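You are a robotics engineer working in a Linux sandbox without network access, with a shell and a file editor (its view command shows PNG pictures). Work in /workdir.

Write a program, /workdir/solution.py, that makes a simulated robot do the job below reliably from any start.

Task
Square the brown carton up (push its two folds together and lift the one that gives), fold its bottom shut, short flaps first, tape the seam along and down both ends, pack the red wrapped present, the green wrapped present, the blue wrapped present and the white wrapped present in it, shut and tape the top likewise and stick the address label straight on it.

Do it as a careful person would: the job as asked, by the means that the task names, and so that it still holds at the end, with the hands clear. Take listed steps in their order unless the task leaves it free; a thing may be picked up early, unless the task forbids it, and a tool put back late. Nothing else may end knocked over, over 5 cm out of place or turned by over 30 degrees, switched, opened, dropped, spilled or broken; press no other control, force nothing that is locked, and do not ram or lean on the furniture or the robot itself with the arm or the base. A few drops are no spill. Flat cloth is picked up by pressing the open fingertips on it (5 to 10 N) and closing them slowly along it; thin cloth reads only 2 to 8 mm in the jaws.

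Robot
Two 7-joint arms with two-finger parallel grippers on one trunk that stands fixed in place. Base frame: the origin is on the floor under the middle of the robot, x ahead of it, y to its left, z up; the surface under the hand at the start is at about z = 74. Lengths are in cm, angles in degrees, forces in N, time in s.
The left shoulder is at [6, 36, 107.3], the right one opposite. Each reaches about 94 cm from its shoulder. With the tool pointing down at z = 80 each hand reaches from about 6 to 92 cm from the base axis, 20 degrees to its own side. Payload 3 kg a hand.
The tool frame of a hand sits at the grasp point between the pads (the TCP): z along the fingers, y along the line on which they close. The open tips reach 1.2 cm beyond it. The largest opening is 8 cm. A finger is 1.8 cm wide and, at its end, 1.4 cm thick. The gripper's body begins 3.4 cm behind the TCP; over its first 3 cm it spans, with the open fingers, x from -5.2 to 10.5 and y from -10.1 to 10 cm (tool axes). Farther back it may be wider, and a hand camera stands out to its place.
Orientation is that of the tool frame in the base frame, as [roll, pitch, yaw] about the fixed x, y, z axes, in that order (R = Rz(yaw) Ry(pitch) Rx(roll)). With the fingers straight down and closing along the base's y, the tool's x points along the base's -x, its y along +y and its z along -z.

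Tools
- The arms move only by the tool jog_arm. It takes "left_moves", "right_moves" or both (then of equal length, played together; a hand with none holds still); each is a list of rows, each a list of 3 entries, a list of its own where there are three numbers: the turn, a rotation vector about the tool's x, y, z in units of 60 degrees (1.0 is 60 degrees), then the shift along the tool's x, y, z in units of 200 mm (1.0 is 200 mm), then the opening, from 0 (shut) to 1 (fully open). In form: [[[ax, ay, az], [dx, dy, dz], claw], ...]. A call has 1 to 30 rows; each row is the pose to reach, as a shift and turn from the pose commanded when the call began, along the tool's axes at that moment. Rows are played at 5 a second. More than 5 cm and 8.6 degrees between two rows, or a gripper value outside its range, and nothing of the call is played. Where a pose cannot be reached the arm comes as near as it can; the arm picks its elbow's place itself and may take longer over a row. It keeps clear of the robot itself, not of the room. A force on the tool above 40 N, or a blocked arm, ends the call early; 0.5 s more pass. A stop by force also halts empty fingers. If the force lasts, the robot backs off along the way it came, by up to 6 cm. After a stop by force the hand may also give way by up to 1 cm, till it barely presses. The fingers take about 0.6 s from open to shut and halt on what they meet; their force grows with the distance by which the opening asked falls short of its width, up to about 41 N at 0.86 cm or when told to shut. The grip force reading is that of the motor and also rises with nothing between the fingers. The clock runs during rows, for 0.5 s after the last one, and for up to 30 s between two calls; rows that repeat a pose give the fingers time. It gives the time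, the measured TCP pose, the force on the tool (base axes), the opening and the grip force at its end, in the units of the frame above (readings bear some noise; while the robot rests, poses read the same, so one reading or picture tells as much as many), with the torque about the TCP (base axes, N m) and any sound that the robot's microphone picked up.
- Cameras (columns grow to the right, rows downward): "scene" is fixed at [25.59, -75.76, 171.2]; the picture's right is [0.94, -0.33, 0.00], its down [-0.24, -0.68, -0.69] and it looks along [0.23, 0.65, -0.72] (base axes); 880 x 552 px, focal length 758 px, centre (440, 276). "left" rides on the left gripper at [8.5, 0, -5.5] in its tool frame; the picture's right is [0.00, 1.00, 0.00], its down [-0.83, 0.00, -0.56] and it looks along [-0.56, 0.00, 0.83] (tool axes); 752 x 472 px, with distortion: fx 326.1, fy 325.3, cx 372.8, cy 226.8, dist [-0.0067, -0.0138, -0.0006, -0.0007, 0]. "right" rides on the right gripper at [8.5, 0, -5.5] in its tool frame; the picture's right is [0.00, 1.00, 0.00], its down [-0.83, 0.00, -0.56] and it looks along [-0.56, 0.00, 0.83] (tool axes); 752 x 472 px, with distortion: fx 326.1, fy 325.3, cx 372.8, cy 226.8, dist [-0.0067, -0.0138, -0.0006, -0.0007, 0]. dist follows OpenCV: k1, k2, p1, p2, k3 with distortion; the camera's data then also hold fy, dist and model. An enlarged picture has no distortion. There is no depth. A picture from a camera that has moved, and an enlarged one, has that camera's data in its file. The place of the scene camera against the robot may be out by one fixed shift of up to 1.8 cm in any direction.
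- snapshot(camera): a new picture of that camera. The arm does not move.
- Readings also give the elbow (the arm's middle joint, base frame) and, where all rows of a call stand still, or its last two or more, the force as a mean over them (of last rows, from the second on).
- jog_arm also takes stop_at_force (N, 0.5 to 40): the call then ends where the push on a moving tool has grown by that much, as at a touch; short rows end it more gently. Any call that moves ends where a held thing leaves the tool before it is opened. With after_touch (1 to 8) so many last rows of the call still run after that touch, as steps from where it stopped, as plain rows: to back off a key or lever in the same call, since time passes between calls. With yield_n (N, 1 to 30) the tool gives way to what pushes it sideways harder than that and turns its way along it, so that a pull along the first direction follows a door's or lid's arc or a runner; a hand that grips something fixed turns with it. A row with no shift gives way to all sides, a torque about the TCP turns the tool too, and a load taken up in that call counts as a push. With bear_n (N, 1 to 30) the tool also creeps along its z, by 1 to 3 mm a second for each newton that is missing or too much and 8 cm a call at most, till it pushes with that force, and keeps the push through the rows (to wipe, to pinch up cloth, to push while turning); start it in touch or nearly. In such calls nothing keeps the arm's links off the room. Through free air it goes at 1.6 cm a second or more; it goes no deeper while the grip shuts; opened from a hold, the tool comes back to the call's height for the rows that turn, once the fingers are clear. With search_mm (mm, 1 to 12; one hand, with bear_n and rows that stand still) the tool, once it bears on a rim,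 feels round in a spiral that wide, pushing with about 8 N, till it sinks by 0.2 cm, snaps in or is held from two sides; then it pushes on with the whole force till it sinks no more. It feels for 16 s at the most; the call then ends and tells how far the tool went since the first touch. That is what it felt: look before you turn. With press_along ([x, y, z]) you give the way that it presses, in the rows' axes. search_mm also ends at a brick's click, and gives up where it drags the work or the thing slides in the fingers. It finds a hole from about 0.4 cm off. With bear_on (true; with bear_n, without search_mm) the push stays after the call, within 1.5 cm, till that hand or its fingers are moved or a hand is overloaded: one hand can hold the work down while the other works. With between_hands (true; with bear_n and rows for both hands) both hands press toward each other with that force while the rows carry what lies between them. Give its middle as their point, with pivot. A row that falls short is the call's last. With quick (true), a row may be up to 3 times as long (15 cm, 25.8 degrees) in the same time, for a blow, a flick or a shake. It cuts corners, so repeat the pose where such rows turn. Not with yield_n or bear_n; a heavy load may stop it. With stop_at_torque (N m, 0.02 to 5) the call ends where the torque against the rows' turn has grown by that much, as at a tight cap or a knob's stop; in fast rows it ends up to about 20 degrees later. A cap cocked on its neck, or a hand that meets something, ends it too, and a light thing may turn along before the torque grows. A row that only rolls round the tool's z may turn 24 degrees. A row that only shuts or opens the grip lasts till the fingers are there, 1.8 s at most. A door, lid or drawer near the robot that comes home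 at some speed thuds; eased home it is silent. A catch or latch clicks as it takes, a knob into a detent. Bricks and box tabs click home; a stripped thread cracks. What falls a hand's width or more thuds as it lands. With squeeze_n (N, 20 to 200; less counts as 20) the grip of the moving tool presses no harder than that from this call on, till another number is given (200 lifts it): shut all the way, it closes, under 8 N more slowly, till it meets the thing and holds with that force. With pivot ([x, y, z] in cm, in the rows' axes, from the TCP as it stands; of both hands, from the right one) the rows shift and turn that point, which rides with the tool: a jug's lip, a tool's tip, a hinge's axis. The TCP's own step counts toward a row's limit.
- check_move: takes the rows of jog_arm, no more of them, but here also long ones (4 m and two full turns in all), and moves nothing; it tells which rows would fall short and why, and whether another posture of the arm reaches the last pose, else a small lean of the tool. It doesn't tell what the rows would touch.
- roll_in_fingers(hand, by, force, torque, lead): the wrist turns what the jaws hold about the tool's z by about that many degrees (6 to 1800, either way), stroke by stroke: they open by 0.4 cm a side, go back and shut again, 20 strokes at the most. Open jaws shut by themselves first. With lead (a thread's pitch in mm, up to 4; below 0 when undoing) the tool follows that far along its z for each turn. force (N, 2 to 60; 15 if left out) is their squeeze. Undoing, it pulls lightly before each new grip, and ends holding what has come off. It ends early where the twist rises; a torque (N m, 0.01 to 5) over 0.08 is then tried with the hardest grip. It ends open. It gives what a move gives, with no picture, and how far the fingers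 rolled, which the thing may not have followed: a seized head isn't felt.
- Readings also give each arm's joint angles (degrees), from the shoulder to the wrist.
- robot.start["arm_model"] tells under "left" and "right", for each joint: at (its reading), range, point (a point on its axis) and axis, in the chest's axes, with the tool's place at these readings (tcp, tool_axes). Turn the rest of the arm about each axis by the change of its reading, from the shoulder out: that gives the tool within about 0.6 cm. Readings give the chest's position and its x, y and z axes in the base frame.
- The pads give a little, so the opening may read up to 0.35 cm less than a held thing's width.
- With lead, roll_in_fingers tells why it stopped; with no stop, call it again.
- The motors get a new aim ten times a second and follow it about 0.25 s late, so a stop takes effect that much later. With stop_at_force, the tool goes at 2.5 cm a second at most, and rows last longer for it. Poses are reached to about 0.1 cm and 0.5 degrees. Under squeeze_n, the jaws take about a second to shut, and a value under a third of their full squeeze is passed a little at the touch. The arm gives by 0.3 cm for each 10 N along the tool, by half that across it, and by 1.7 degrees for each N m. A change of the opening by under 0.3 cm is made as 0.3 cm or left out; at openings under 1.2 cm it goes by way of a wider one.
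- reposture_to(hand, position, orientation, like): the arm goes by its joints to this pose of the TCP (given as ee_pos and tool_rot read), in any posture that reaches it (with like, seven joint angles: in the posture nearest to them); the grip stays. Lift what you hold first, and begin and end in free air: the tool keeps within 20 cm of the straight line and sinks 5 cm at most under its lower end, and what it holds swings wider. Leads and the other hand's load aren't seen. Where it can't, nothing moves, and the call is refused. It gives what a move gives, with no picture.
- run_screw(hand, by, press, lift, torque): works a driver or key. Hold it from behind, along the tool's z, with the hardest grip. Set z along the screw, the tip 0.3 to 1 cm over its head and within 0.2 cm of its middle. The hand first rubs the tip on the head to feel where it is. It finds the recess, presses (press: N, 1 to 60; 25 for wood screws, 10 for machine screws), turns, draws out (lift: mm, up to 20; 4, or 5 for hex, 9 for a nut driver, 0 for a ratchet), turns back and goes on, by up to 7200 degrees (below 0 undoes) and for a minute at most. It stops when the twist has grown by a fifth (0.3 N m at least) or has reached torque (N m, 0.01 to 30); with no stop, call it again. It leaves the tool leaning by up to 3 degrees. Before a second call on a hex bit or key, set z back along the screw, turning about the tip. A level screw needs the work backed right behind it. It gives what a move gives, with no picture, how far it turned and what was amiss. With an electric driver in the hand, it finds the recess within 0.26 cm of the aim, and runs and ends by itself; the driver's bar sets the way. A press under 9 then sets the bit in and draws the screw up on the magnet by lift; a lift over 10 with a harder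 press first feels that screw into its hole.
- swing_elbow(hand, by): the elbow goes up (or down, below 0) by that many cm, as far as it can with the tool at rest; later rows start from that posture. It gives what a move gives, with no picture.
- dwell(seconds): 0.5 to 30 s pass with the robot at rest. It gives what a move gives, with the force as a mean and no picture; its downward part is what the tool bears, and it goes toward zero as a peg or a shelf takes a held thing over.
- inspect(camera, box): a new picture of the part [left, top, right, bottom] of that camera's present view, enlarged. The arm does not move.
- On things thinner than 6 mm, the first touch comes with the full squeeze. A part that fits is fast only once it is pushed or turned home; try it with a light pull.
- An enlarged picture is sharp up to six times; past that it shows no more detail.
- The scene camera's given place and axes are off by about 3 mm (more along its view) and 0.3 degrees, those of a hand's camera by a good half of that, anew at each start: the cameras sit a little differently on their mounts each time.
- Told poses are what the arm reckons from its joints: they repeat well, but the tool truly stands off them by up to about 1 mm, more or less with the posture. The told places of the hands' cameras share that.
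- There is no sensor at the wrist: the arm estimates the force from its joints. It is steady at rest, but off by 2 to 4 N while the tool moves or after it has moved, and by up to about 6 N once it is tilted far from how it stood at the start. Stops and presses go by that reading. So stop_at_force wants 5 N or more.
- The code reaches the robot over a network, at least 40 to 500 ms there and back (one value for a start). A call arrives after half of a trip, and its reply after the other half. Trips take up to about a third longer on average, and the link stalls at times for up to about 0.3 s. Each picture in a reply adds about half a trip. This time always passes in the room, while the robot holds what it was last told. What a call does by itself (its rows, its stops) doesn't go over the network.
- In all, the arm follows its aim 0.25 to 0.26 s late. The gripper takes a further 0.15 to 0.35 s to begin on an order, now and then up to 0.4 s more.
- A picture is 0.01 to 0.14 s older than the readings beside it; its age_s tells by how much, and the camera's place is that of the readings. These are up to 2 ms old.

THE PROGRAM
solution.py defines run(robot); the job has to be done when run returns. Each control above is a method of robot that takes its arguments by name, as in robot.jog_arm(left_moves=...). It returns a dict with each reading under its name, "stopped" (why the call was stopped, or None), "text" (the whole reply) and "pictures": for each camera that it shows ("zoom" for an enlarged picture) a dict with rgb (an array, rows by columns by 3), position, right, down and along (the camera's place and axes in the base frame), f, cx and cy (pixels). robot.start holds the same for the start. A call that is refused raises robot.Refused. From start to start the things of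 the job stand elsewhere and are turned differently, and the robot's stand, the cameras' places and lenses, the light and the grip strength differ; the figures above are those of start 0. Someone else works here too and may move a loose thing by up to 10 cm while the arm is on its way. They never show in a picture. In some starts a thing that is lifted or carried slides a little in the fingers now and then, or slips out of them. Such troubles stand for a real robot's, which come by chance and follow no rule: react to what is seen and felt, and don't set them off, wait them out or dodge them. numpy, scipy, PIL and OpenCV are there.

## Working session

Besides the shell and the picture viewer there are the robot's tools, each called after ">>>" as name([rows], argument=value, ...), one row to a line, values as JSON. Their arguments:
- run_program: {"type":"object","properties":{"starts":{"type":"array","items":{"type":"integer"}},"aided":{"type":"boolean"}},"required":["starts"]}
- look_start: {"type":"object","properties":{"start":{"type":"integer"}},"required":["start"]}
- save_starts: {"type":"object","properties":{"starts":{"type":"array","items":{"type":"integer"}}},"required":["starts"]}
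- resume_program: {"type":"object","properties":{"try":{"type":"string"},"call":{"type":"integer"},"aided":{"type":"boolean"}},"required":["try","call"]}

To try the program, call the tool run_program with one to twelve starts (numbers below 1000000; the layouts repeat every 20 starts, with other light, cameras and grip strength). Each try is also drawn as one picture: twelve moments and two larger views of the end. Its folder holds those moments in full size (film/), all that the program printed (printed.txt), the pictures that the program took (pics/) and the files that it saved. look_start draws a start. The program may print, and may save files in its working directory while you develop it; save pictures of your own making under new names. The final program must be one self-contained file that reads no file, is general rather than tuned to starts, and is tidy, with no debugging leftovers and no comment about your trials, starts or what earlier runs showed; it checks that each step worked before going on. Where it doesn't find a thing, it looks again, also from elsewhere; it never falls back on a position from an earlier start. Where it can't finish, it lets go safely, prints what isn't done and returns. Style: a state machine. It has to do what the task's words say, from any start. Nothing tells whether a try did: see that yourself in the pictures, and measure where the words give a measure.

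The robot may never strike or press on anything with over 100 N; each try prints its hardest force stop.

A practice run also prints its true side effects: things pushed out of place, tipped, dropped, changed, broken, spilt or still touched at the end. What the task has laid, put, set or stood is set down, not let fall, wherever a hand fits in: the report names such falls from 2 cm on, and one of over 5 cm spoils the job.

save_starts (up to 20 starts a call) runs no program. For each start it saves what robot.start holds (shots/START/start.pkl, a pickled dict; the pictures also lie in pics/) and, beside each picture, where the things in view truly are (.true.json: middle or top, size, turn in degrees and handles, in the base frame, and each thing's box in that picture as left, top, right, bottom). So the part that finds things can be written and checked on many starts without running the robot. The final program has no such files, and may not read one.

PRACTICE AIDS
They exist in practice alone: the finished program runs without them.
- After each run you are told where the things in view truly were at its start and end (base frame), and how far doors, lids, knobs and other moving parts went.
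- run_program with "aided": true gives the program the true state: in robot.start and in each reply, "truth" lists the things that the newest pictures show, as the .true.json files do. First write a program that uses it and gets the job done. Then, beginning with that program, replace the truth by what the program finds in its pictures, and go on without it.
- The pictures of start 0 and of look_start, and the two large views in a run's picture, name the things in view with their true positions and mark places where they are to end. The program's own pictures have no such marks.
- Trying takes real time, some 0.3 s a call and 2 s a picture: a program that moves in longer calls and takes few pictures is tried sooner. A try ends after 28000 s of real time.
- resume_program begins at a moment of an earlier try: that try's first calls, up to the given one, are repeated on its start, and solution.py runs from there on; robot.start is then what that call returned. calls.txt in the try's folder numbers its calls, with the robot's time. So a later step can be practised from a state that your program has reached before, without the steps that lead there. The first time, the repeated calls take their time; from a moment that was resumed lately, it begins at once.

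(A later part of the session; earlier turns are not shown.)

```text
truly, at the end (base frame, cm): brown carton middle [58.8, 5.1, 79.2], turned 2.0 degrees; address label middle [58.8, 1.1, 84.5], turned -88.0 degrees; brown carton front top flap middle [58.9, 1.2, 84.3], turned to 90.3 degrees (shut 90.0, open 0.0); brown carton back top flap middle [59.8, -6.5, 84.3], turned to 90.2 degrees (shut 90.0, open 0.0); brown carton left top flap middle [52.0, -2.7, 83.9], turned to 90.0 degrees (shut 90.0, open 0.0); brown carton right top flap middle [66.7, -2.5, 83.9], turned to 90.0 degrees (shut 90.0, open 0.0); brown carton back wall middle [59.9, -10.3, 79.2], turned to 92.6 degrees (shut 90.0, open 0.0); brown carton left wall middle [48.2, -3.0, 79.2], turned to 87.4 degrees (shut 90.0, open 0.0); brown carton right wall middle [70.5, -2.3, 79.2], turned to 87.4 degrees (shut 90.0, open 0.0); red tape gun middle [65.2, -42.6, 76.9], turned 10.0 degrees; label feeder middle [78.0, 19.5, 77.7], turned -90.0 degrees; carton leaflet middle [94.5, -8.5, 87.3], turned -90.0 degrees; present board middle [55.4, 26.8, 74.4], turned -104.0 degrees
truly, parts that move: brown carton back top flap turns from 90 (shut) to 0 (open) degrees: 0 at the start, -124.6 to 90.3 on the way, 90.2 at the end; brown carton back wall turns from 90 (shut) to 0 (open) degrees: 178 at the start, 45 to 178 on the way, 92.6 at the end; brown carton back bottom flap turns from 90 (shut) to 0 (open) degrees: 0 at the start, -15.7 to 90.3 on the way, 90 at the end; brown carton front top flap turns from 90 (shut) to 0 (open) degrees: 0 at the start, -125.8 to 90.3 on the way, 90.3 at the end; brown carton left top flap turns from 90 (shut) to 0 (open) degrees: 0 at the start, -0.7 to 119.1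 on the way, 90 at the end; brown carton left wall turns from 90 (shut) to 0 (open) degrees: 2 at the start, 2 to 135 on the way, 87.4 at the end; brown carton front bottom flap turns from 90 (shut) to 0 (open) degrees: 0 at the start, -4.8 to 90.3 on the way, 90 at the end; brown carton left bottom flap turns from 90 (shut) to 0 (open) degrees: 0 at the start, 0 to 118.7 on the way, 89.7 at the end
square: stopped in row 14 (right hand): the force on the tool passed its limit at 40 N (the readings are from after the stop)
square: the carton did not open
tape: stopped in row 7 (right hand): the held thing left the tool
fetch_gun: the tape gun had to be moved
fetch_gun: the tape gun had to be moved
All done.

start 348: the program ran to its end; ended at 970 s after 475 calls; force stops 0; side effects: none; picture: runs/089_start348/film.png
truly, at the start (base frame, cm): brown carton middle [51.9, -9.2, 74.2], turned -114.0 degrees; wrapped present middle [37.4, 21.9, 76.5], turned 6.0 degrees; brown carton inside top [47.9, -7.4, 81.8], turned -114.0 degrees; wrapped present middle [47.4, 22.4, 76.7], turned -1.0 degrees; wrapped present middle [37.8, 13.5, 76.2], turned 1.0 degrees; wrapped present middle [47.8, 14.0, 76.4], turned 8.0 degrees; address label middle [65.8, 24.2, 81.5], turned -72.0 degrees; present board middle [42.6, 18.0, 74.4], turned 3.0 degrees; label feeder middle [68.3, 25.0, 77.7], turned -72.0 degrees; carton leaflet middle [82.5, -14.8, 87.3], turned -77.0 degrees; brown carton back top flap middle [53.9, -26.5, 75.1], turned to 0.0 degrees (shut 90.0, open 0.0); brown carton front top flap middle [60.0, -12.9, 74.2], turned to 0.0 degrees (shut 90.0, open 0.0); brown carton left top flap middle [61.1, -9.5, 74.8], turned to 0.0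 degrees (shut 90.0, open 0.0); brown carton right top flap middle [52.1, -29.6, 74.4], turned to -0.0 degrees (shut 90.0, open 0.0); brown carton back wall middle [45.8, -22.9, 75.1], turned to 178.0 degrees (shut 90.0, open 0.0); brown carton left wall middle [53.4, -6.0, 74.8], turned to 2.0 degrees (shut 90.0, open 0.0)
truly, at the end (base frame, cm): brown carton middle [49.3, -15.3, 79.2], turned 14.0 degrees; address label middle [50.2, -19.8, 84.5], turned -76.0 degrees; brown carton front top flap middle [50.3, -19.0, 84.3], turned to 90.3 degrees (shut 90.0, open 0.0); brown carton right top flap middle [58.7, -21.0, 83.9], turned to 90.0 degrees (shut 90.0, open 0.0); brown carton left top flap middle [44.3, -24.3, 83.9], turned to 90.0 degrees (shut 90.0, open 0.0); red tape gun middle [47.6, -45.7, 76.9], turned 9.0 degrees; brown carton back top flap middle [52.8, -26.3, 84.3], turned to 90.2 degrees (shut 90.0, open 0.0); brown carton right wall middle [62.4, -19.9, 79.2], turned to 87.4 degrees (shut 90.0, open 0.0); brown carton back wall middle [53.7, -30.0, 79.2], turned to 92.6 degrees (shut 90.0, open 0.0); present board middle [42.6, 18.0, 74.4], turned 3.0 degrees; brown carton left wall middle [40.7, -25.4, 79.2], turned to 87.4 degrees (shut 90.0, open 0.0); carton leaflet middle [82.6, -14.8, 87.3], turned -77.0 degrees; label feeder middle [68.3, 25.0, 77.7], turned -72.0 degrees
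truly, parts that move: brown carton back top flap turns from 90 (shut) to 0 (open) degrees: 0 at the start, -126.3 to 90.3 on the way, 90.2 at the end; brown carton front top flap turns from 90 (shut) to 0 (open) degrees: 0 at the start, -125.7 to 90.3 on the way, 90.3 at the end; brown carton left top flap turns from 90 (shut) to 0 (open) degrees: 0 at the start, -0.8 to 119.5 on the way, 90 at the end; brown carton right top flap turns from 90 (shut) to 0 (open) degrees: -0 at the start, -0 to 118.2 on the way, 90 at the end; brown carton back wall turns from 90 (shut) to 0 (open) degrees: 178 at the start, 45.6 to 178 on the way, 92.6 at the end; brown carton left wall turns from 90 (shut) to 0 (open) degrees: 2 at the start, 2 to 134.4 on the way, 87.4 at the end; brown carton right wall turns from 90 (shut) to 0 (open) degrees: 2 at the start, 2 to 134.4 on the way, 87.4 at the end; brown carton back bottom flap turns from 90 (shut) to 0 (open) degrees: 0 at the start, -14.2 to 90.3 on the way, 90 at the end
tape: stopped in row 16 (right hand): the held thing left the tool
All done.

start 349: the program ran to its end; ended at 1036 s after 466 calls; force stops 0; side effects: none; picture: runs/089_start349/film.png
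truly, at the start (base frame, cm): brown carton middle [63.3, -9.0, 74.2], turned -108.0 degrees; wrapped present middle [48.6, 24.2, 76.5], turned -6.0 degrees; brown carton inside top [59.0, -7.6, 81.8], turned -108.0 degrees; wrapped present middle [58.5, 22.7, 76.7], turned -13.0 degrees; wrapped present middle [47.3, 15.9, 76.2], turned -11.0 degrees; wrapped present middle [57.2, 14.4, 76.4], turned -4.0 degrees; address label middle [77.8, 20.1, 81.5], turned -79.0 degrees; brown carton back wall middle [58.6, -23.2, 75.1], turned to 178.0 degrees (shut 90.0, open 0.0); brown carton right wall middle [57.4, -26.6, 74.4], turned to 2.0 degrees (shut 90.0, open 0.0); brown carton back bottom flap middle [50.1, -20.5, 75.1], turned to 0.0 degrees (shut 90.0, open 0.0); brown carton back top flap middle [67.0, -26.0, 75.1], turned to 0.0 degrees (shut 90.0, open 0.0); present board middle [52.9, 19.3, 74.4], turned -9.0 degrees; brown carton right bottom flap middle [49.4, -23.9, 74.4], turned to -0.0 degrees (shut 90.0, open 0.0); brown carton right top flap middle [65.5, -29.2, 74.4], turned to -0.0 degrees (shut 90.0, open 0.0); label feeder middle [80.3, 20.6, 77.7], turned -79.0 degrees; brown carton front bottom flap middle [54.8, -6.2, 74.2], turned to 0.0 degrees (shut 90.0, open 0.0)
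truly, at the end (base frame, cm): brown carton middle [53.7, -14.8, 79.2], turned 9.0 degrees; address label middle [54.4, -18.8, 84.5], turned -82.0 degrees; brown carton front top flap middle [54.2, -18.5, 84.3], turned to 90.3 degrees (shut 90.0, open 0.0); brown carton right top flap middle [62.5, -21.3, 83.9], turned to 90.0 degrees (shut 90.0, open 0.0); brown carton left top flap middle [47.8, -23.3, 83.9], turned to 90.0 degrees (shut 90.0, open 0.0); brown carton back top flap middle [56.1, -26.1, 84.3], turned to 90.2 degrees (shut 90.0, open 0.0); red tape gun middle [60.1, -46.7, 76.9], turned -10.0 degrees; brown carton right wall middle [66.2, -20.6, 79.2], turned to 87.4 degrees (shut 90.0, open 0.0); brown carton back wall middle [56.6, -29.8, 79.2], turned to 92.6 degrees (shut 90.0, open 0.0); present board middle [52.9, 19.3, 74.4], turned -9.0 degrees; brown carton left wall middle [44.1, -24.0, 79.2], turned to 87.4 degrees (shut 90.0, open 0.0)
truly, parts that move: brown carton back wall turns from 90 (shut) to 0 (open) degrees: 178 at the start, 45 to 178 on the way, 92.6 at the end; brown carton right wall turns from 90 (shut) to 0 (open) degrees: 2 at the start, 2 to 135 on the way, 87.4 at the end; brown carton back bottom flap turns from 90 (shut) to 0 (open) degrees: 0 at the start, -16 to 90.3 on the way, 90 at the end; brown carton back top flap turns from 90 (shut) to 0 (open) degrees: 0 at the start, -125.4 to 90.3 on the way, 90.2 at the end; brown carton right bottom flap turns from 90 (shut) to 0 (open) degrees: -0 at the start, -0 to 118.9 on the way, 89.7 at the end; brown carton right top flap turns from 90 (shut) to 0 (open) degrees: -0 at the start, -0 to 119.7 on the way, 90 at the end; brown carton front bottom flap turns from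 90 (shut) to 0 (open) degrees: 0 at the start, -4.6 to 90.3 on the way, 90 at the end; brown carton left wall turns from 90 (shut) to 0 (open) degrees: 2 at the start, 2 to 135 on the way, 87.4 at the end
tape: stopped in row 6 (right hand): the held thing left the tool
All done.

start 350: the program ran to its end; ended at 1068 s after 614 calls; force stops 0; side effects: none; picture: runs/089_start350/film.png
truly, at the start (base frame, cm): brown carton middle [61.5, -6.0, 74.2], turned -90.0 degrees; wrapped present middle [60.7, 24.4, 76.5], turned -83.0 degrees; brown carton inside top [57.0, -6.0, 81.8], turned -90.0 degrees; wrapped present middle [61.4, 14.4, 76.7], turned -90.0 degrees; wrapped present middle [52.4, 23.8, 76.2], turned -88.0 degrees; wrapped present middle [53.0, 13.9, 76.4], turned -81.0 degrees; address label middle [75.4, 19.5, 81.5], turned -90.0 degrees; present board middle [56.9, 19.1, 74.4], turned -86.0 degrees; brown carton back wall middle [61.5, -21.0, 75.1], turned to 178.0 degrees (shut 90.0, open 0.0); brown carton back top flap middle [70.4, -21.0, 75.1], turned to 0.0 degrees (shut 90.0, open 0.0); brown carton left wall middle [61.5, -2.5, 74.8], turned to 2.0 degrees (shut 90.0, open 0.0); brown carton front top flap middle [70.4, -6.0, 74.2], turned to 0.0 degrees (shut 90.0, open 0.0); brown carton right wall middle [61.5, -24.5, 74.4], turned to 2.0 degrees (shut 90.0, open 0.0); brown carton left top flap middle [70.0, -2.5, 74.8], turned to 0.0 degrees (shut 90.0, open 0.0); brown carton back bottom flap middle [52.6, -21.0, 75.1], turned to 0.0 degrees (shut 90.0, open 0.0); brown carton right top flap middle [70.0, -24.5, 74.4], turned to -0.0 degrees (shut 90.0, open 0.0)
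truly, at the end (base frame, cm): brown carton middle [60.7, -0.4, 79.2], turned 0.0 degrees; address label middle [60.3, -4.3, 84.5], turned -90.0 degrees; brown carton front top flap middle [60.7, -4.2, 84.3], turned to 90.3 degrees (shut 90.0, open 0.0); brown carton back top flap middle [61.1, -11.9, 84.3], turned to 90.1 degrees (shut 90.0, open 0.0); brown carton left top flap middle [53.5, -8.0, 83.9], turned to 90.0 degrees (shut 90.0, open 0.0); brown carton right top flap middle [68.3, -8.2, 83.9], turned to 90.0 degrees (shut 90.0, open 0.0); brown carton back wall middle [61.2, -15.8, 79.2], turned to 91.9 degrees (shut 90.0, open 0.0); brown carton left wall middle [49.7, -8.1, 79.2], turned to 88.1 degrees (shut 90.0, open 0.0); brown carton right wall middle [72.1, -8.1, 79.2], turned to 88.1 degrees (shut 90.0, open 0.0); red tape gun middle [64.5, -42.6, 76.9], turned 10.0 degrees; carton leaflet middle [94.5, -8.5, 87.3], turned -90.0 degrees; present board middle [56.9, 19.1, 74.4], turned -86.0 degrees; label feeder middle [78.0, 19.5, 77.7], turned -90.0 degrees
truly, parts that move: brown carton back wall turns from 90 (shut) to 0 (open) degrees: 178 at the start, 45 to 178 on the way, 91.9 at the end; brown carton back top flap turns from 90 (shut) to 0 (open) degrees: 0 at the start, -125 to 90.3 on the way, 90.1 at the end; brown carton left wall turns from 90 (shut) to 0 (open) degrees: 2 at the start, 2 to 135 on the way, 88.1 at the end; brown carton front top flap turns from 90 (shut) to 0 (open) degrees: 0 at the start, -126.3 to 90.3 on the way, 90.3 at the end; brown carton right wall turns from 90 (shut) to 0 (open) degrees: 2 at the start, 2 to 135 on the way, 88.1 at the end; brown carton left top flap turns from 90 (shut) to 0 (open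) degrees: 0 at the start, -0.4 to 118.6 on the way, 90 at the end; brown carton back bottom flap turns from 90 (shut) to 0 (open) degrees: 0 at the start, -18 to 90.3 on the way, 90 at the end; brown carton right top flap turns from 90 (shut) to 0 (open) degrees: -0 at the start, -0 to 116.4 on the way, 90 at the end
tape: stopped in row 8 (right hand): the held thing left the tool
take_gun: right hand out of reach, approached as far as the arm can
letting go: right hand out of reach, approached as far as the arm can
fetch_gun: right hand out of reach, approached as far as the arm can
letting go: right hand out of reach, approached as far as the arm can
fetch_gun: right hand out of reach, approached as far as the arm can
letting go: right hand out of reach, approached as far as the arm can
fetch_gun: right hand out of reach, approached as far as the arm can
letting go: right hand out of reach, approached as far as the arm can
tape: stopped in row 22 (right hand): the held thing left the tool
fetch_gun: the tape gun had to be moved
All done.

start 351: the program ran to its end; ended at 1037 s after 597 calls; force stops 0; side effects: none; picture: runs/089_start351/film.png
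truly, at the start (base frame, cm): brown carton middle [57.1, -8.1, 74.2], turned -91.0 degrees; wrapped present middle [46.5, 19.7, 76.5], turned 93.0 degrees; brown carton inside top [52.7, -8.0, 81.8], turned -91.0 degrees; wrapped present middle [46.6, 29.7, 76.7], turned 86.0 degrees; wrapped present middle [54.9, 19.7, 76.2], turned 88.0 degrees; wrapped present middle [55.0, 29.7, 76.4], turned 95.0 degrees; address label middle [66.6, 20.1, 81.5], turned -93.0 degrees; brown carton back top flap middle [65.8, -23.2, 75.1], turned to 0.0 degrees (shut 90.0, open 0.0); label feeder middle [69.2, 20.0, 77.7], turned -93.0 degrees; brown carton back wall middle [56.9, -23.1, 75.1], turned to 178.0 degrees (shut 90.0, open 0.0); carton leaflet middle [85.1, -11.2, 87.3], turned -83.0 degrees; present board middle [50.7, 24.7, 74.4], turned 90.0 degrees; brown carton front top flap middle [66.0, -8.2, 74.2], turned to 0.0 degrees (shut 90.0, open 0.0); brown carton left top flap middle [65.7, -4.7, 74.8], turned to 0.0 degrees (shut 90.0, open 0.0); brown carton back bottom flap middle [48.0, -22.9, 75.1], turned to 0.0 degrees (shut 90.0, open 0.0); brown carton left wall middle [57.2, -4.6, 74.8], turned to 2.0 degrees (shut 90.0, open 0.0)
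truly, at the end (base frame, cm): brown carton middle [42.4, -2.3, 79.2], turned 24.0 degrees; address label middle [43.9, -6.2, 84.5], turned -66.0 degrees; brown carton front top flap middle [44.0, -5.8, 84.3], turned to 90.1 degrees (shut 90.0, open 0.0); brown carton back top flap middle [47.7, -12.6, 84.3], turned to 90.2 degrees (shut 90.0, open 0.0); brown carton left top flap middle [39.0, -12.0, 83.9], turned to 89.9 degrees (shut 90.0, open 0.0); brown carton right top flap middle [52.6, -6.4, 83.9], turned to 89.9 degrees (shut 90.0, open 0.0); brown carton back wall middle [49.2, -16.1, 79.2], turned to 92.6 degrees (shut 90.0, open 0.0); brown carton left wall middle [35.6, -13.7, 79.2], turned to 87.4 degrees (shut 90.0, open 0.0); brown carton right wall middle [56.1, -4.7, 79.2], turned to 87.4 degrees (shut 90.0, open 0.0); red tape gun middle [56.8, -42.8, 76.9], turned 5.0 degrees
truly, parts that move: brown carton back top flap turns from 90 (shut) to 0 (open) degrees: 0 at the start, -125.5 to 90.3 on the way, 90.2 at the end; brown carton back wall turns from 90 (shut) to 0 (open) degrees: 178 at the start, 45 to 178 on the way, 92.6 at the end; brown carton front top flap turns from 90 (shut) to 0 (open) degrees: 0 at the start, -127.1 to 90.3 on the way, 90.1 at the end; brown carton left top flap turns from 90 (shut) to 0 (open) degrees: 0 at the start, 0 to 119.1 on the way, 89.9 at the end; brown carton back bottom flap turns from 90 (shut) to 0 (open) degrees: 0 at the start, -11 to 90.3 on the way, 90 at the end; brown carton left wall turns from 90 (shut) to 0 (open) degrees: 2 at the start, 2 to 135 on the way, 87.4 at the end; brown carton front bottom flap turns from 90 (shut) to 0 (open) degrees: 0 at the start, -3.4 to 90.3 on the way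, 90 at the end; brown carton left bottom flap turns from 90 (shut) to 0 (open) degrees: 0 at the start, 0 to 121.5 on the way, 89.7 at the end
tape: stopped in row 12 (right hand): the held thing left the tool
fetch_gun: the tape gun had to be moved
tape: stopped in row 3 (right hand): the held thing left the tool
fetch_gun: the tape gun had to be moved
All done.

start 352: the program ran to its end; ended at 357 s after 210 calls; force stops 0; side effects: none; picture: runs/089_start352/film.png
truly, at the start (base frame, cm): brown carton middle [59.6, -0.8, 74.2], turned -111.0 degrees; wrapped present middle [58.5, 28.6, 76.5], turned -162.0 degrees; brown carton inside top [55.4, 0.8, 81.8], turned -111.0 degrees; wrapped present middle [48.9, 26.0, 76.7], turned -169.0 degrees; wrapped present middle [56.3, 36.7, 76.2], turned -167.0 degrees; wrapped present middle [46.7, 34.1, 76.4], turned -160.0 degrees; address label middle [70.4, 19.5, 81.5], turned -90.0 degrees; brown carton left wall middle [60.8, 2.5, 74.8], turned to 2.0 degrees (shut 90.0, open 0.0); brown carton left top flap middle [68.8, -0.5, 74.8], turned to 0.0 degrees (shut 90.0, open 0.0); brown carton front top flap middle [67.9, -3.9, 74.2], turned to 0.0 degrees (shut 90.0, open 0.0); brown carton back wall middle [54.3, -14.8, 75.1], turned to 178.0 degrees (shut 90.0, open 0.0); brown carton back top flap middle [62.6, -17.9, 75.1], turned to 0.0 degrees (shut 90.0, open 0.0); brown carton left bottom flap middle [52.9, 5.5, 74.8], turned to 0.0 degrees (shut 90.0, open 0.0); brown carton front bottom flap middle [51.3, 2.4, 74.2], turned to 0.0 degrees (shut 90.0, open 0.0); present board middle [52.6, 31.4, 74.4], turned -165.0 degrees; brown carton right wall middle [53.0, -18.1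, 74.4], turned to 2.0 degrees (shut 90.0, open 0.0)
truly, at the end (base frame, cm): brown carton middle [45.2, 12.0, 86.6], turned -157.0 degrees; wrapped present middle [58.5, 28.6, 76.5], turned -162.0 degrees; brown carton inside top [48.2, 4.9, 91.1], turned -157.0 degrees; wrapped present middle [48.9, 26.0, 76.7], turned -169.0 degrees; wrapped present middle [56.3, 36.7, 76.2], turned -167.0 degrees; wrapped present middle [46.7, 34.1, 76.4], turned -160.0 degrees; address label middle [70.4, 19.5, 81.5], turned -90.0 degrees; brown carton back bottom flap middle [49.1, 1.1, 91.7], turned to 90.2 degrees (shut 90.0, open 0.0); brown carton front bottom flap middle [46.7, 8.5, 91.7], turned to 90.3 degrees (shut 90.0, open 0.0); brown carton right bottom flap middle [41.1, 1.8, 91.3], turned to 90.0 degrees (shut 90.0, open 0.0); brown carton back wall middle [50.6, -2.4, 86.6], turned to 92.5 degrees (shut 90.0, open 0.0); brown carton left bottom flap middle [54.6, 7.8, 91.3], turned to 90.0 degrees (shut 90.0, open 0.0); brown carton right wall middle [37.6, 0.5, 86.6], turned to 87.5 degrees (shut 90.0, open 0.0); brown carton left wall middle [58.2, 9.1, 86.6], turned to 87.5 degrees (shut 90.0, open 0.0); brown carton back top flap middle [50.5, -2.4, 77.8], turned to 0.4 degrees (shut 90.0, open 0.0); brown carton front top flap middle [45.3, 11.9, 77.8], turned to 1.7 degrees (shut 90.0, open 0.0)
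truly, parts that move: brown carton left wall turns from 90 (shut) to 0 (open) degrees: 2 at the start, 2 to 135 on the way, 87.5 at the end; brown carton left top flap turns from 90 (shut) to 0 (open) degrees: 0 at the start, -0.9 to 0.1 on the way, -0.9 at the end; brown carton front top flap turns from 90 (shut) to 0 (open) degrees: 0 at the start, -0.1 to 3.7 on the way, 1.7 at the end; brown carton back wall turns from 90 (shut) to 0 (open) degrees: 178 at the start, 45 to 178 on the way, 92.5 at the end; brown carton back top flap turns from 90 (shut) to 0 (open) degrees: 0 at the start, -0.2 to 1.9 on the way, 0.4 at the end; brown carton left bottom flap turns from 90 (shut) to 0 (open) degrees: 0 at the start, 0 to 121.9 on the way, 90 at the end; brown carton front bottom flap turns from 90 (shut) to 0 (open) degrees: 0 at the start, -2.4 to 90.3 on the way, 90.3 at the end; brown carton right wall turns from 90 (shut) to 0 (open) degrees: 2 at the start, 2 to 135 on the way, 87.5 at the end
turn_over: stopped in row 2 (left hand): the arm was blocked (forearm on something outside)
turn_over: stopped in row 2 (left hand): the arm was blocked (forearm on something outside)
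turn_over: stopped in row 2 (left hand): the arm was blocked (forearm on something outside)
turn_over: stopped in row 2 (left hand): the arm was blocked (forearm on something outside)
Not done: pack the red present, pack the green present, pack the blue present, pack the white present, fold the top, tape the top, put the tape gun back, stick the label on

start 353: the program ran to its end; ended at 928 s after 475 calls; force stops 0; side effects: none; picture: runs/089_start353/film.png
truly, at the start (base frame, cm): brown carton middle [47.8, 4.8, 74.2], turned -63.0 degrees; wrapped present middle [45.5, 41.4, 76.5], turned -40.0 degrees; brown carton inside top [43.8, 2.8, 81.8], turned -63.0 degrees; wrapped present middle [52.8, 34.6, 76.7], turned -47.0 degrees; wrapped present middle [39.8, 35.3, 76.2], turned -45.0 degrees; wrapped present middle [47.1, 28.4, 76.4], turned -38.0 degrees; address label middle [67.4, 27.0, 81.5], turned -106.0 degrees; brown carton back top flap middle [62.5, -4.6, 75.1], turned to 0.0 degrees (shut 90.0, open 0.0); present board middle [46.3, 34.9, 74.4], turned -43.0 degrees; brown carton front top flap middle [55.7, 8.8, 74.2], turned to 0.0 degrees (shut 90.0, open 0.0); brown carton right top flap middle [63.7, -7.9, 74.4], turned to -0.0 degrees (shut 90.0, open 0.0); brown carton left top flap middle [53.8, 11.8, 74.8], turned to 0.0 degrees (shut 90.0, open 0.0); brown carton back wall middle [54.5, -8.6, 75.1], turned to 178.0 degrees (shut 90.0, open 0.0); brown carton right wall middle [56.1, -11.7, 74.4], turned to 2.0 degrees (shut 90.0, open 0.0); brown carton left wall middle [46.2, 7.9, 74.8], turned to 2.0 degrees (shut 90.0, open 0.0); carton leaflet middle [87.0, -8.5, 87.3], turned -86.0 degrees
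truly, at the end (base frame, cm): brown carton middle [52.5, 14.5, 79.2], turned 4.0 degrees; address label middle [52.9, 10.6, 84.5], turned -86.0 degrees; brown carton front top flap middle [52.7, 10.7, 84.3], turned to 90.3 degrees (shut 90.0, open 0.0); brown carton back top flap middle [53.9, 3.0, 84.3], turned to 90.2 degrees (shut 90.0, open 0.0); brown carton left top flap middle [45.9, 6.5, 83.9], turned to 90.0 degrees (shut 90.0, open 0.0); brown carton right top flap middle [60.7, 7.1, 83.9], turned to 90.0 degrees (shut 90.0, open 0.0); brown carton back wall middle [54.1, -0.8, 79.2], turned to 92.6 degrees (shut 90.0, open 0.0); brown carton left wall middle [42.1, 6.1, 79.2], turned to 87.4 degrees (shut 90.0, open 0.0); brown carton right wall middle [64.5, 7.5, 79.2], turned to 87.4 degrees (shut 90.0, open 0.0); red tape gun middle [54.7, -33.1, 76.9], turned 28.0 degrees; label feeder middle [69.9, 26.3, 77.7], turned -106.0 degrees; present board middle [46.3, 34.9, 74.4], turned -43.0 degrees
truly, parts that move: brown carton back top flap turns from 90 (shut) to 0 (open) degrees: 0 at the start, -124.7 to 90.3 on the way, 90.2 at the end; brown carton front top flap turns from 90 (shut) to 0 (open) degrees: 0 at the start, -126.1 to 90.3 on the way, 90.3 at the end; brown carton right top flap turns from 90 (shut) to 0 (open) degrees: -0 at the start, -0 to 120.6 on the way, 90 at the end; brown carton left top flap turns from 90 (shut) to 0 (open) degrees: 0 at the start, -0.8 to 117.9 on the way, 90 at the end; brown carton back wall turns from 90 (shut) to 0 (open) degrees: 178 at the start, 45.3 to 178 on the way, 92.6 at the end; brown carton right wall turns from 90 (shut) to 0 (open) degrees: 2 at the start, 2 to 134.7 on the way, 87.4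 at the end; brown carton left wall turns from 90 (shut) to 0 (open) degrees: 2 at the start, 2 to 134.7 on the way, 87.4 at the end; brown carton back bottom flap turns from 90 (shut) to 0 (open) degrees: 0 at the start, -16.1 to 90.3 on the way, 90 at the end
take_gun: stopped in row 11 (right hand): the held thing left the tool
fetch_gun: the tape gun had to be moved
tape: stopped in row 20 (right hand): the held thing left the tool
All done.
```

```bash
cd /workdir; cp dev/main_084.py solution.py; cat runs/089_start352/brief.txt | cut -c1-200 | tail -32; grep -A14 -m1 ">turn_over" runs/089_start352/log.txt | cut -c1-330
```

```text
#179 ['turn_over:1822'] left hand out of reach, approached as far as the arm can:row 1
#180 ['turn_over:1822'] stopped in row 2 (left hand): the arm was blocked (forearm on something outside); the commanded pose is now the measured one
TROUBLE #180 turn_over stopped in row 2 (left hand): the arm was blocked (forearm on something outside)
>look_again #180 t323 
#181 swing ['views_across:1341'] y45 [38,-36,-14,164,60,25,-92] None
#181 ['views_across:1341', 'measure:1349'] left hand out of reach, approached as far as the arm can:row 1
#183 swing ['views_across:1341'] y43 [32,-36,-8,162,50,29,-81] None
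#183 ['views_across:1341', 'measure:1349'] left hand out of reach, approached as far as the arm can:row 1
#185 swing ['views_across:1341'] y40 [22,-35,1,157,33,40,-65] None
#185 ['views_across:1341', 'measure:1349'] left hand out of reach, approached as far as the arm can:row 1
 #190 carton [47.9,5.0,24.9] z91 sh4 L[95,92] S[90,90] m0.71 | err [0.1,0.2,0.0] 1.9 th88 [90,90,90,90]
>turn_over #190 t332 
#193 swing ['turn_over:1822'] y41 [23,-36,0,158,34,38,-65] None
#193 ['turn_over:1822'] left hand out of reach, approached as far as the arm can:row 1
#195 swing ['turn_over:1822'] y44 [34,-36,-10,163,51,27,-82] None
#195 ['turn_over:1822'] left hand out of reach, approached as far as the arm can:row 1
#196 ['turn_over:1822'] stopped in row 2 (left hand): the arm was blocked (forearm on something outside); the commanded pose is now the measured one
TROUBLE #196 turn_over stopped in row 2 (left hand): the arm was blocked (forearm on something outside)
>look_again #196 t342 
#197 swing ['views_across:1341'] y44 [35,-36,-11,164,60,26,-90] None
#197 ['views_across:1341', 'measure:1349'] left hand out of reach, approached as far as the arm can:row 1
#199 swing ['views_across:1341'] y42 [29,-36,-5,162,49,31,-79] None
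#199 ['views_across:1341', 'measure:1349'] left hand out of reach, approached as far as the arm can:row 1
 #204 carton [47.9,5.0,24.6] z91 sh4 L[95,93] S[90,89] m0.70 | err [0.1,0.2,0.0] 1.6 th88 [90,90,90,90]
>turn_over #204 t348 
#207 swing ['turn_over:1822'] y41 [24,-36,-1,159,38,37,-70] None
#207 ['turn_over:1822'] left hand out of reach, approached as far as the arm can:row 1
#209 swing ['turn_over:1822'] y45 [36,-36,-13,164,60,26,-91] None
#209 ['turn_over:1822'] left hand out of reach, approached as far as the arm can:row 1
#210 ['turn_over:1822'] stopped in row 2 (left hand): the arm was blocked (forearm on something outside); the commanded pose is now the measured one
TROUBLE #210 turn_over stopped in row 2 (left hand): the arm was blocked (forearm on something outside)
END #210 t357 real820 elbow45/54 margin(5, 'rJ4#140') done3
== >turn_over #160 t300 
#161 t302  turn_over:1822 | l[42.0,16.8,116.6] F[2,-1,2] o7.99 g0 q[15,-34,8,139,14,65,-47] | r[44.1,-6.9,116.6] F[0,-2,1] o7.84 g0 q[41,-19,-6,126,10,66,-41]
#162 t303  turn_over:1822 | l[42.1,16.8,114.0] F[2,0,3] o7.99 g0 q[19,-37,3,149,24,52,-56] | r[45.9,-6.9,113.9] F[-1,-2,0] o7.84 g0 q[43,-17,-13,131,23,58,-60]
== #163 swing ['turn_over:1822'] y40 [19,-37,3,149,24,52,-56] None
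#163 t304 swi turn_over:1822 | l[42.1,16.8,114.0] F[3,0,2] o7.99 g0 q[19,-37,3,149,24,52,-56] left hand out of reach, approached as far as the arm can:row 1
== #163 ['turn_over:1822'] left hand out of reach, approached as far as the arm can:row 1
#164 t305  turn_over:1822 | l[42.2,16.9,111.3] F[4,1,3] o7.99 g0 q[26,-39,-4,158,37,38,-68] | r[47.9,-6.9,111.3] F[0,-1,0] o7.84 g0 q[46,-13,-21,132,40,57,-83]
== #165 swing ['turn_over:1822'] y43 [26,-39,-4,158,37,38,-68] None
#165 t306 swi turn_over:1822 | l[42.2,16.9,111.3] F[4,1,3] o7.99 g0 q[26,-39,-4,158,37,38,-68] left hand out of reach, approached as far as the arm can:row 1
== #165 ['turn_over:1822'] left hand out of reach, approached as far as the arm can:row 1
#166 t307  turn_over:1822 | l[42.3,17.0,109.5] F[3,0,3] o7.99 g0 q[30,-39,-8,162,52,32,-82] | r[49.0,-6.9,109.4] F[0,-1,-1] o7.84 g0 q[47,-8,-25,130,50,61,-97] stopped in row 2 (left hand): the arm was blocked (forearm on something outside); the commanded pose is now the measured one
== #166 ['turn_over:1822'] stopped in row 2 (left hand): the arm was blocked (forearm on something outside); the commanded pose is now the measured one
== TROUBLE #166 turn_over stopped in row 2 (left hand): the arm was blocked (forearm on something outside)
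== >look_again #166 t307 
== #167 swing ['views_across:1341'] y44 [31,-39,-8,162,52,32,-82] None
```

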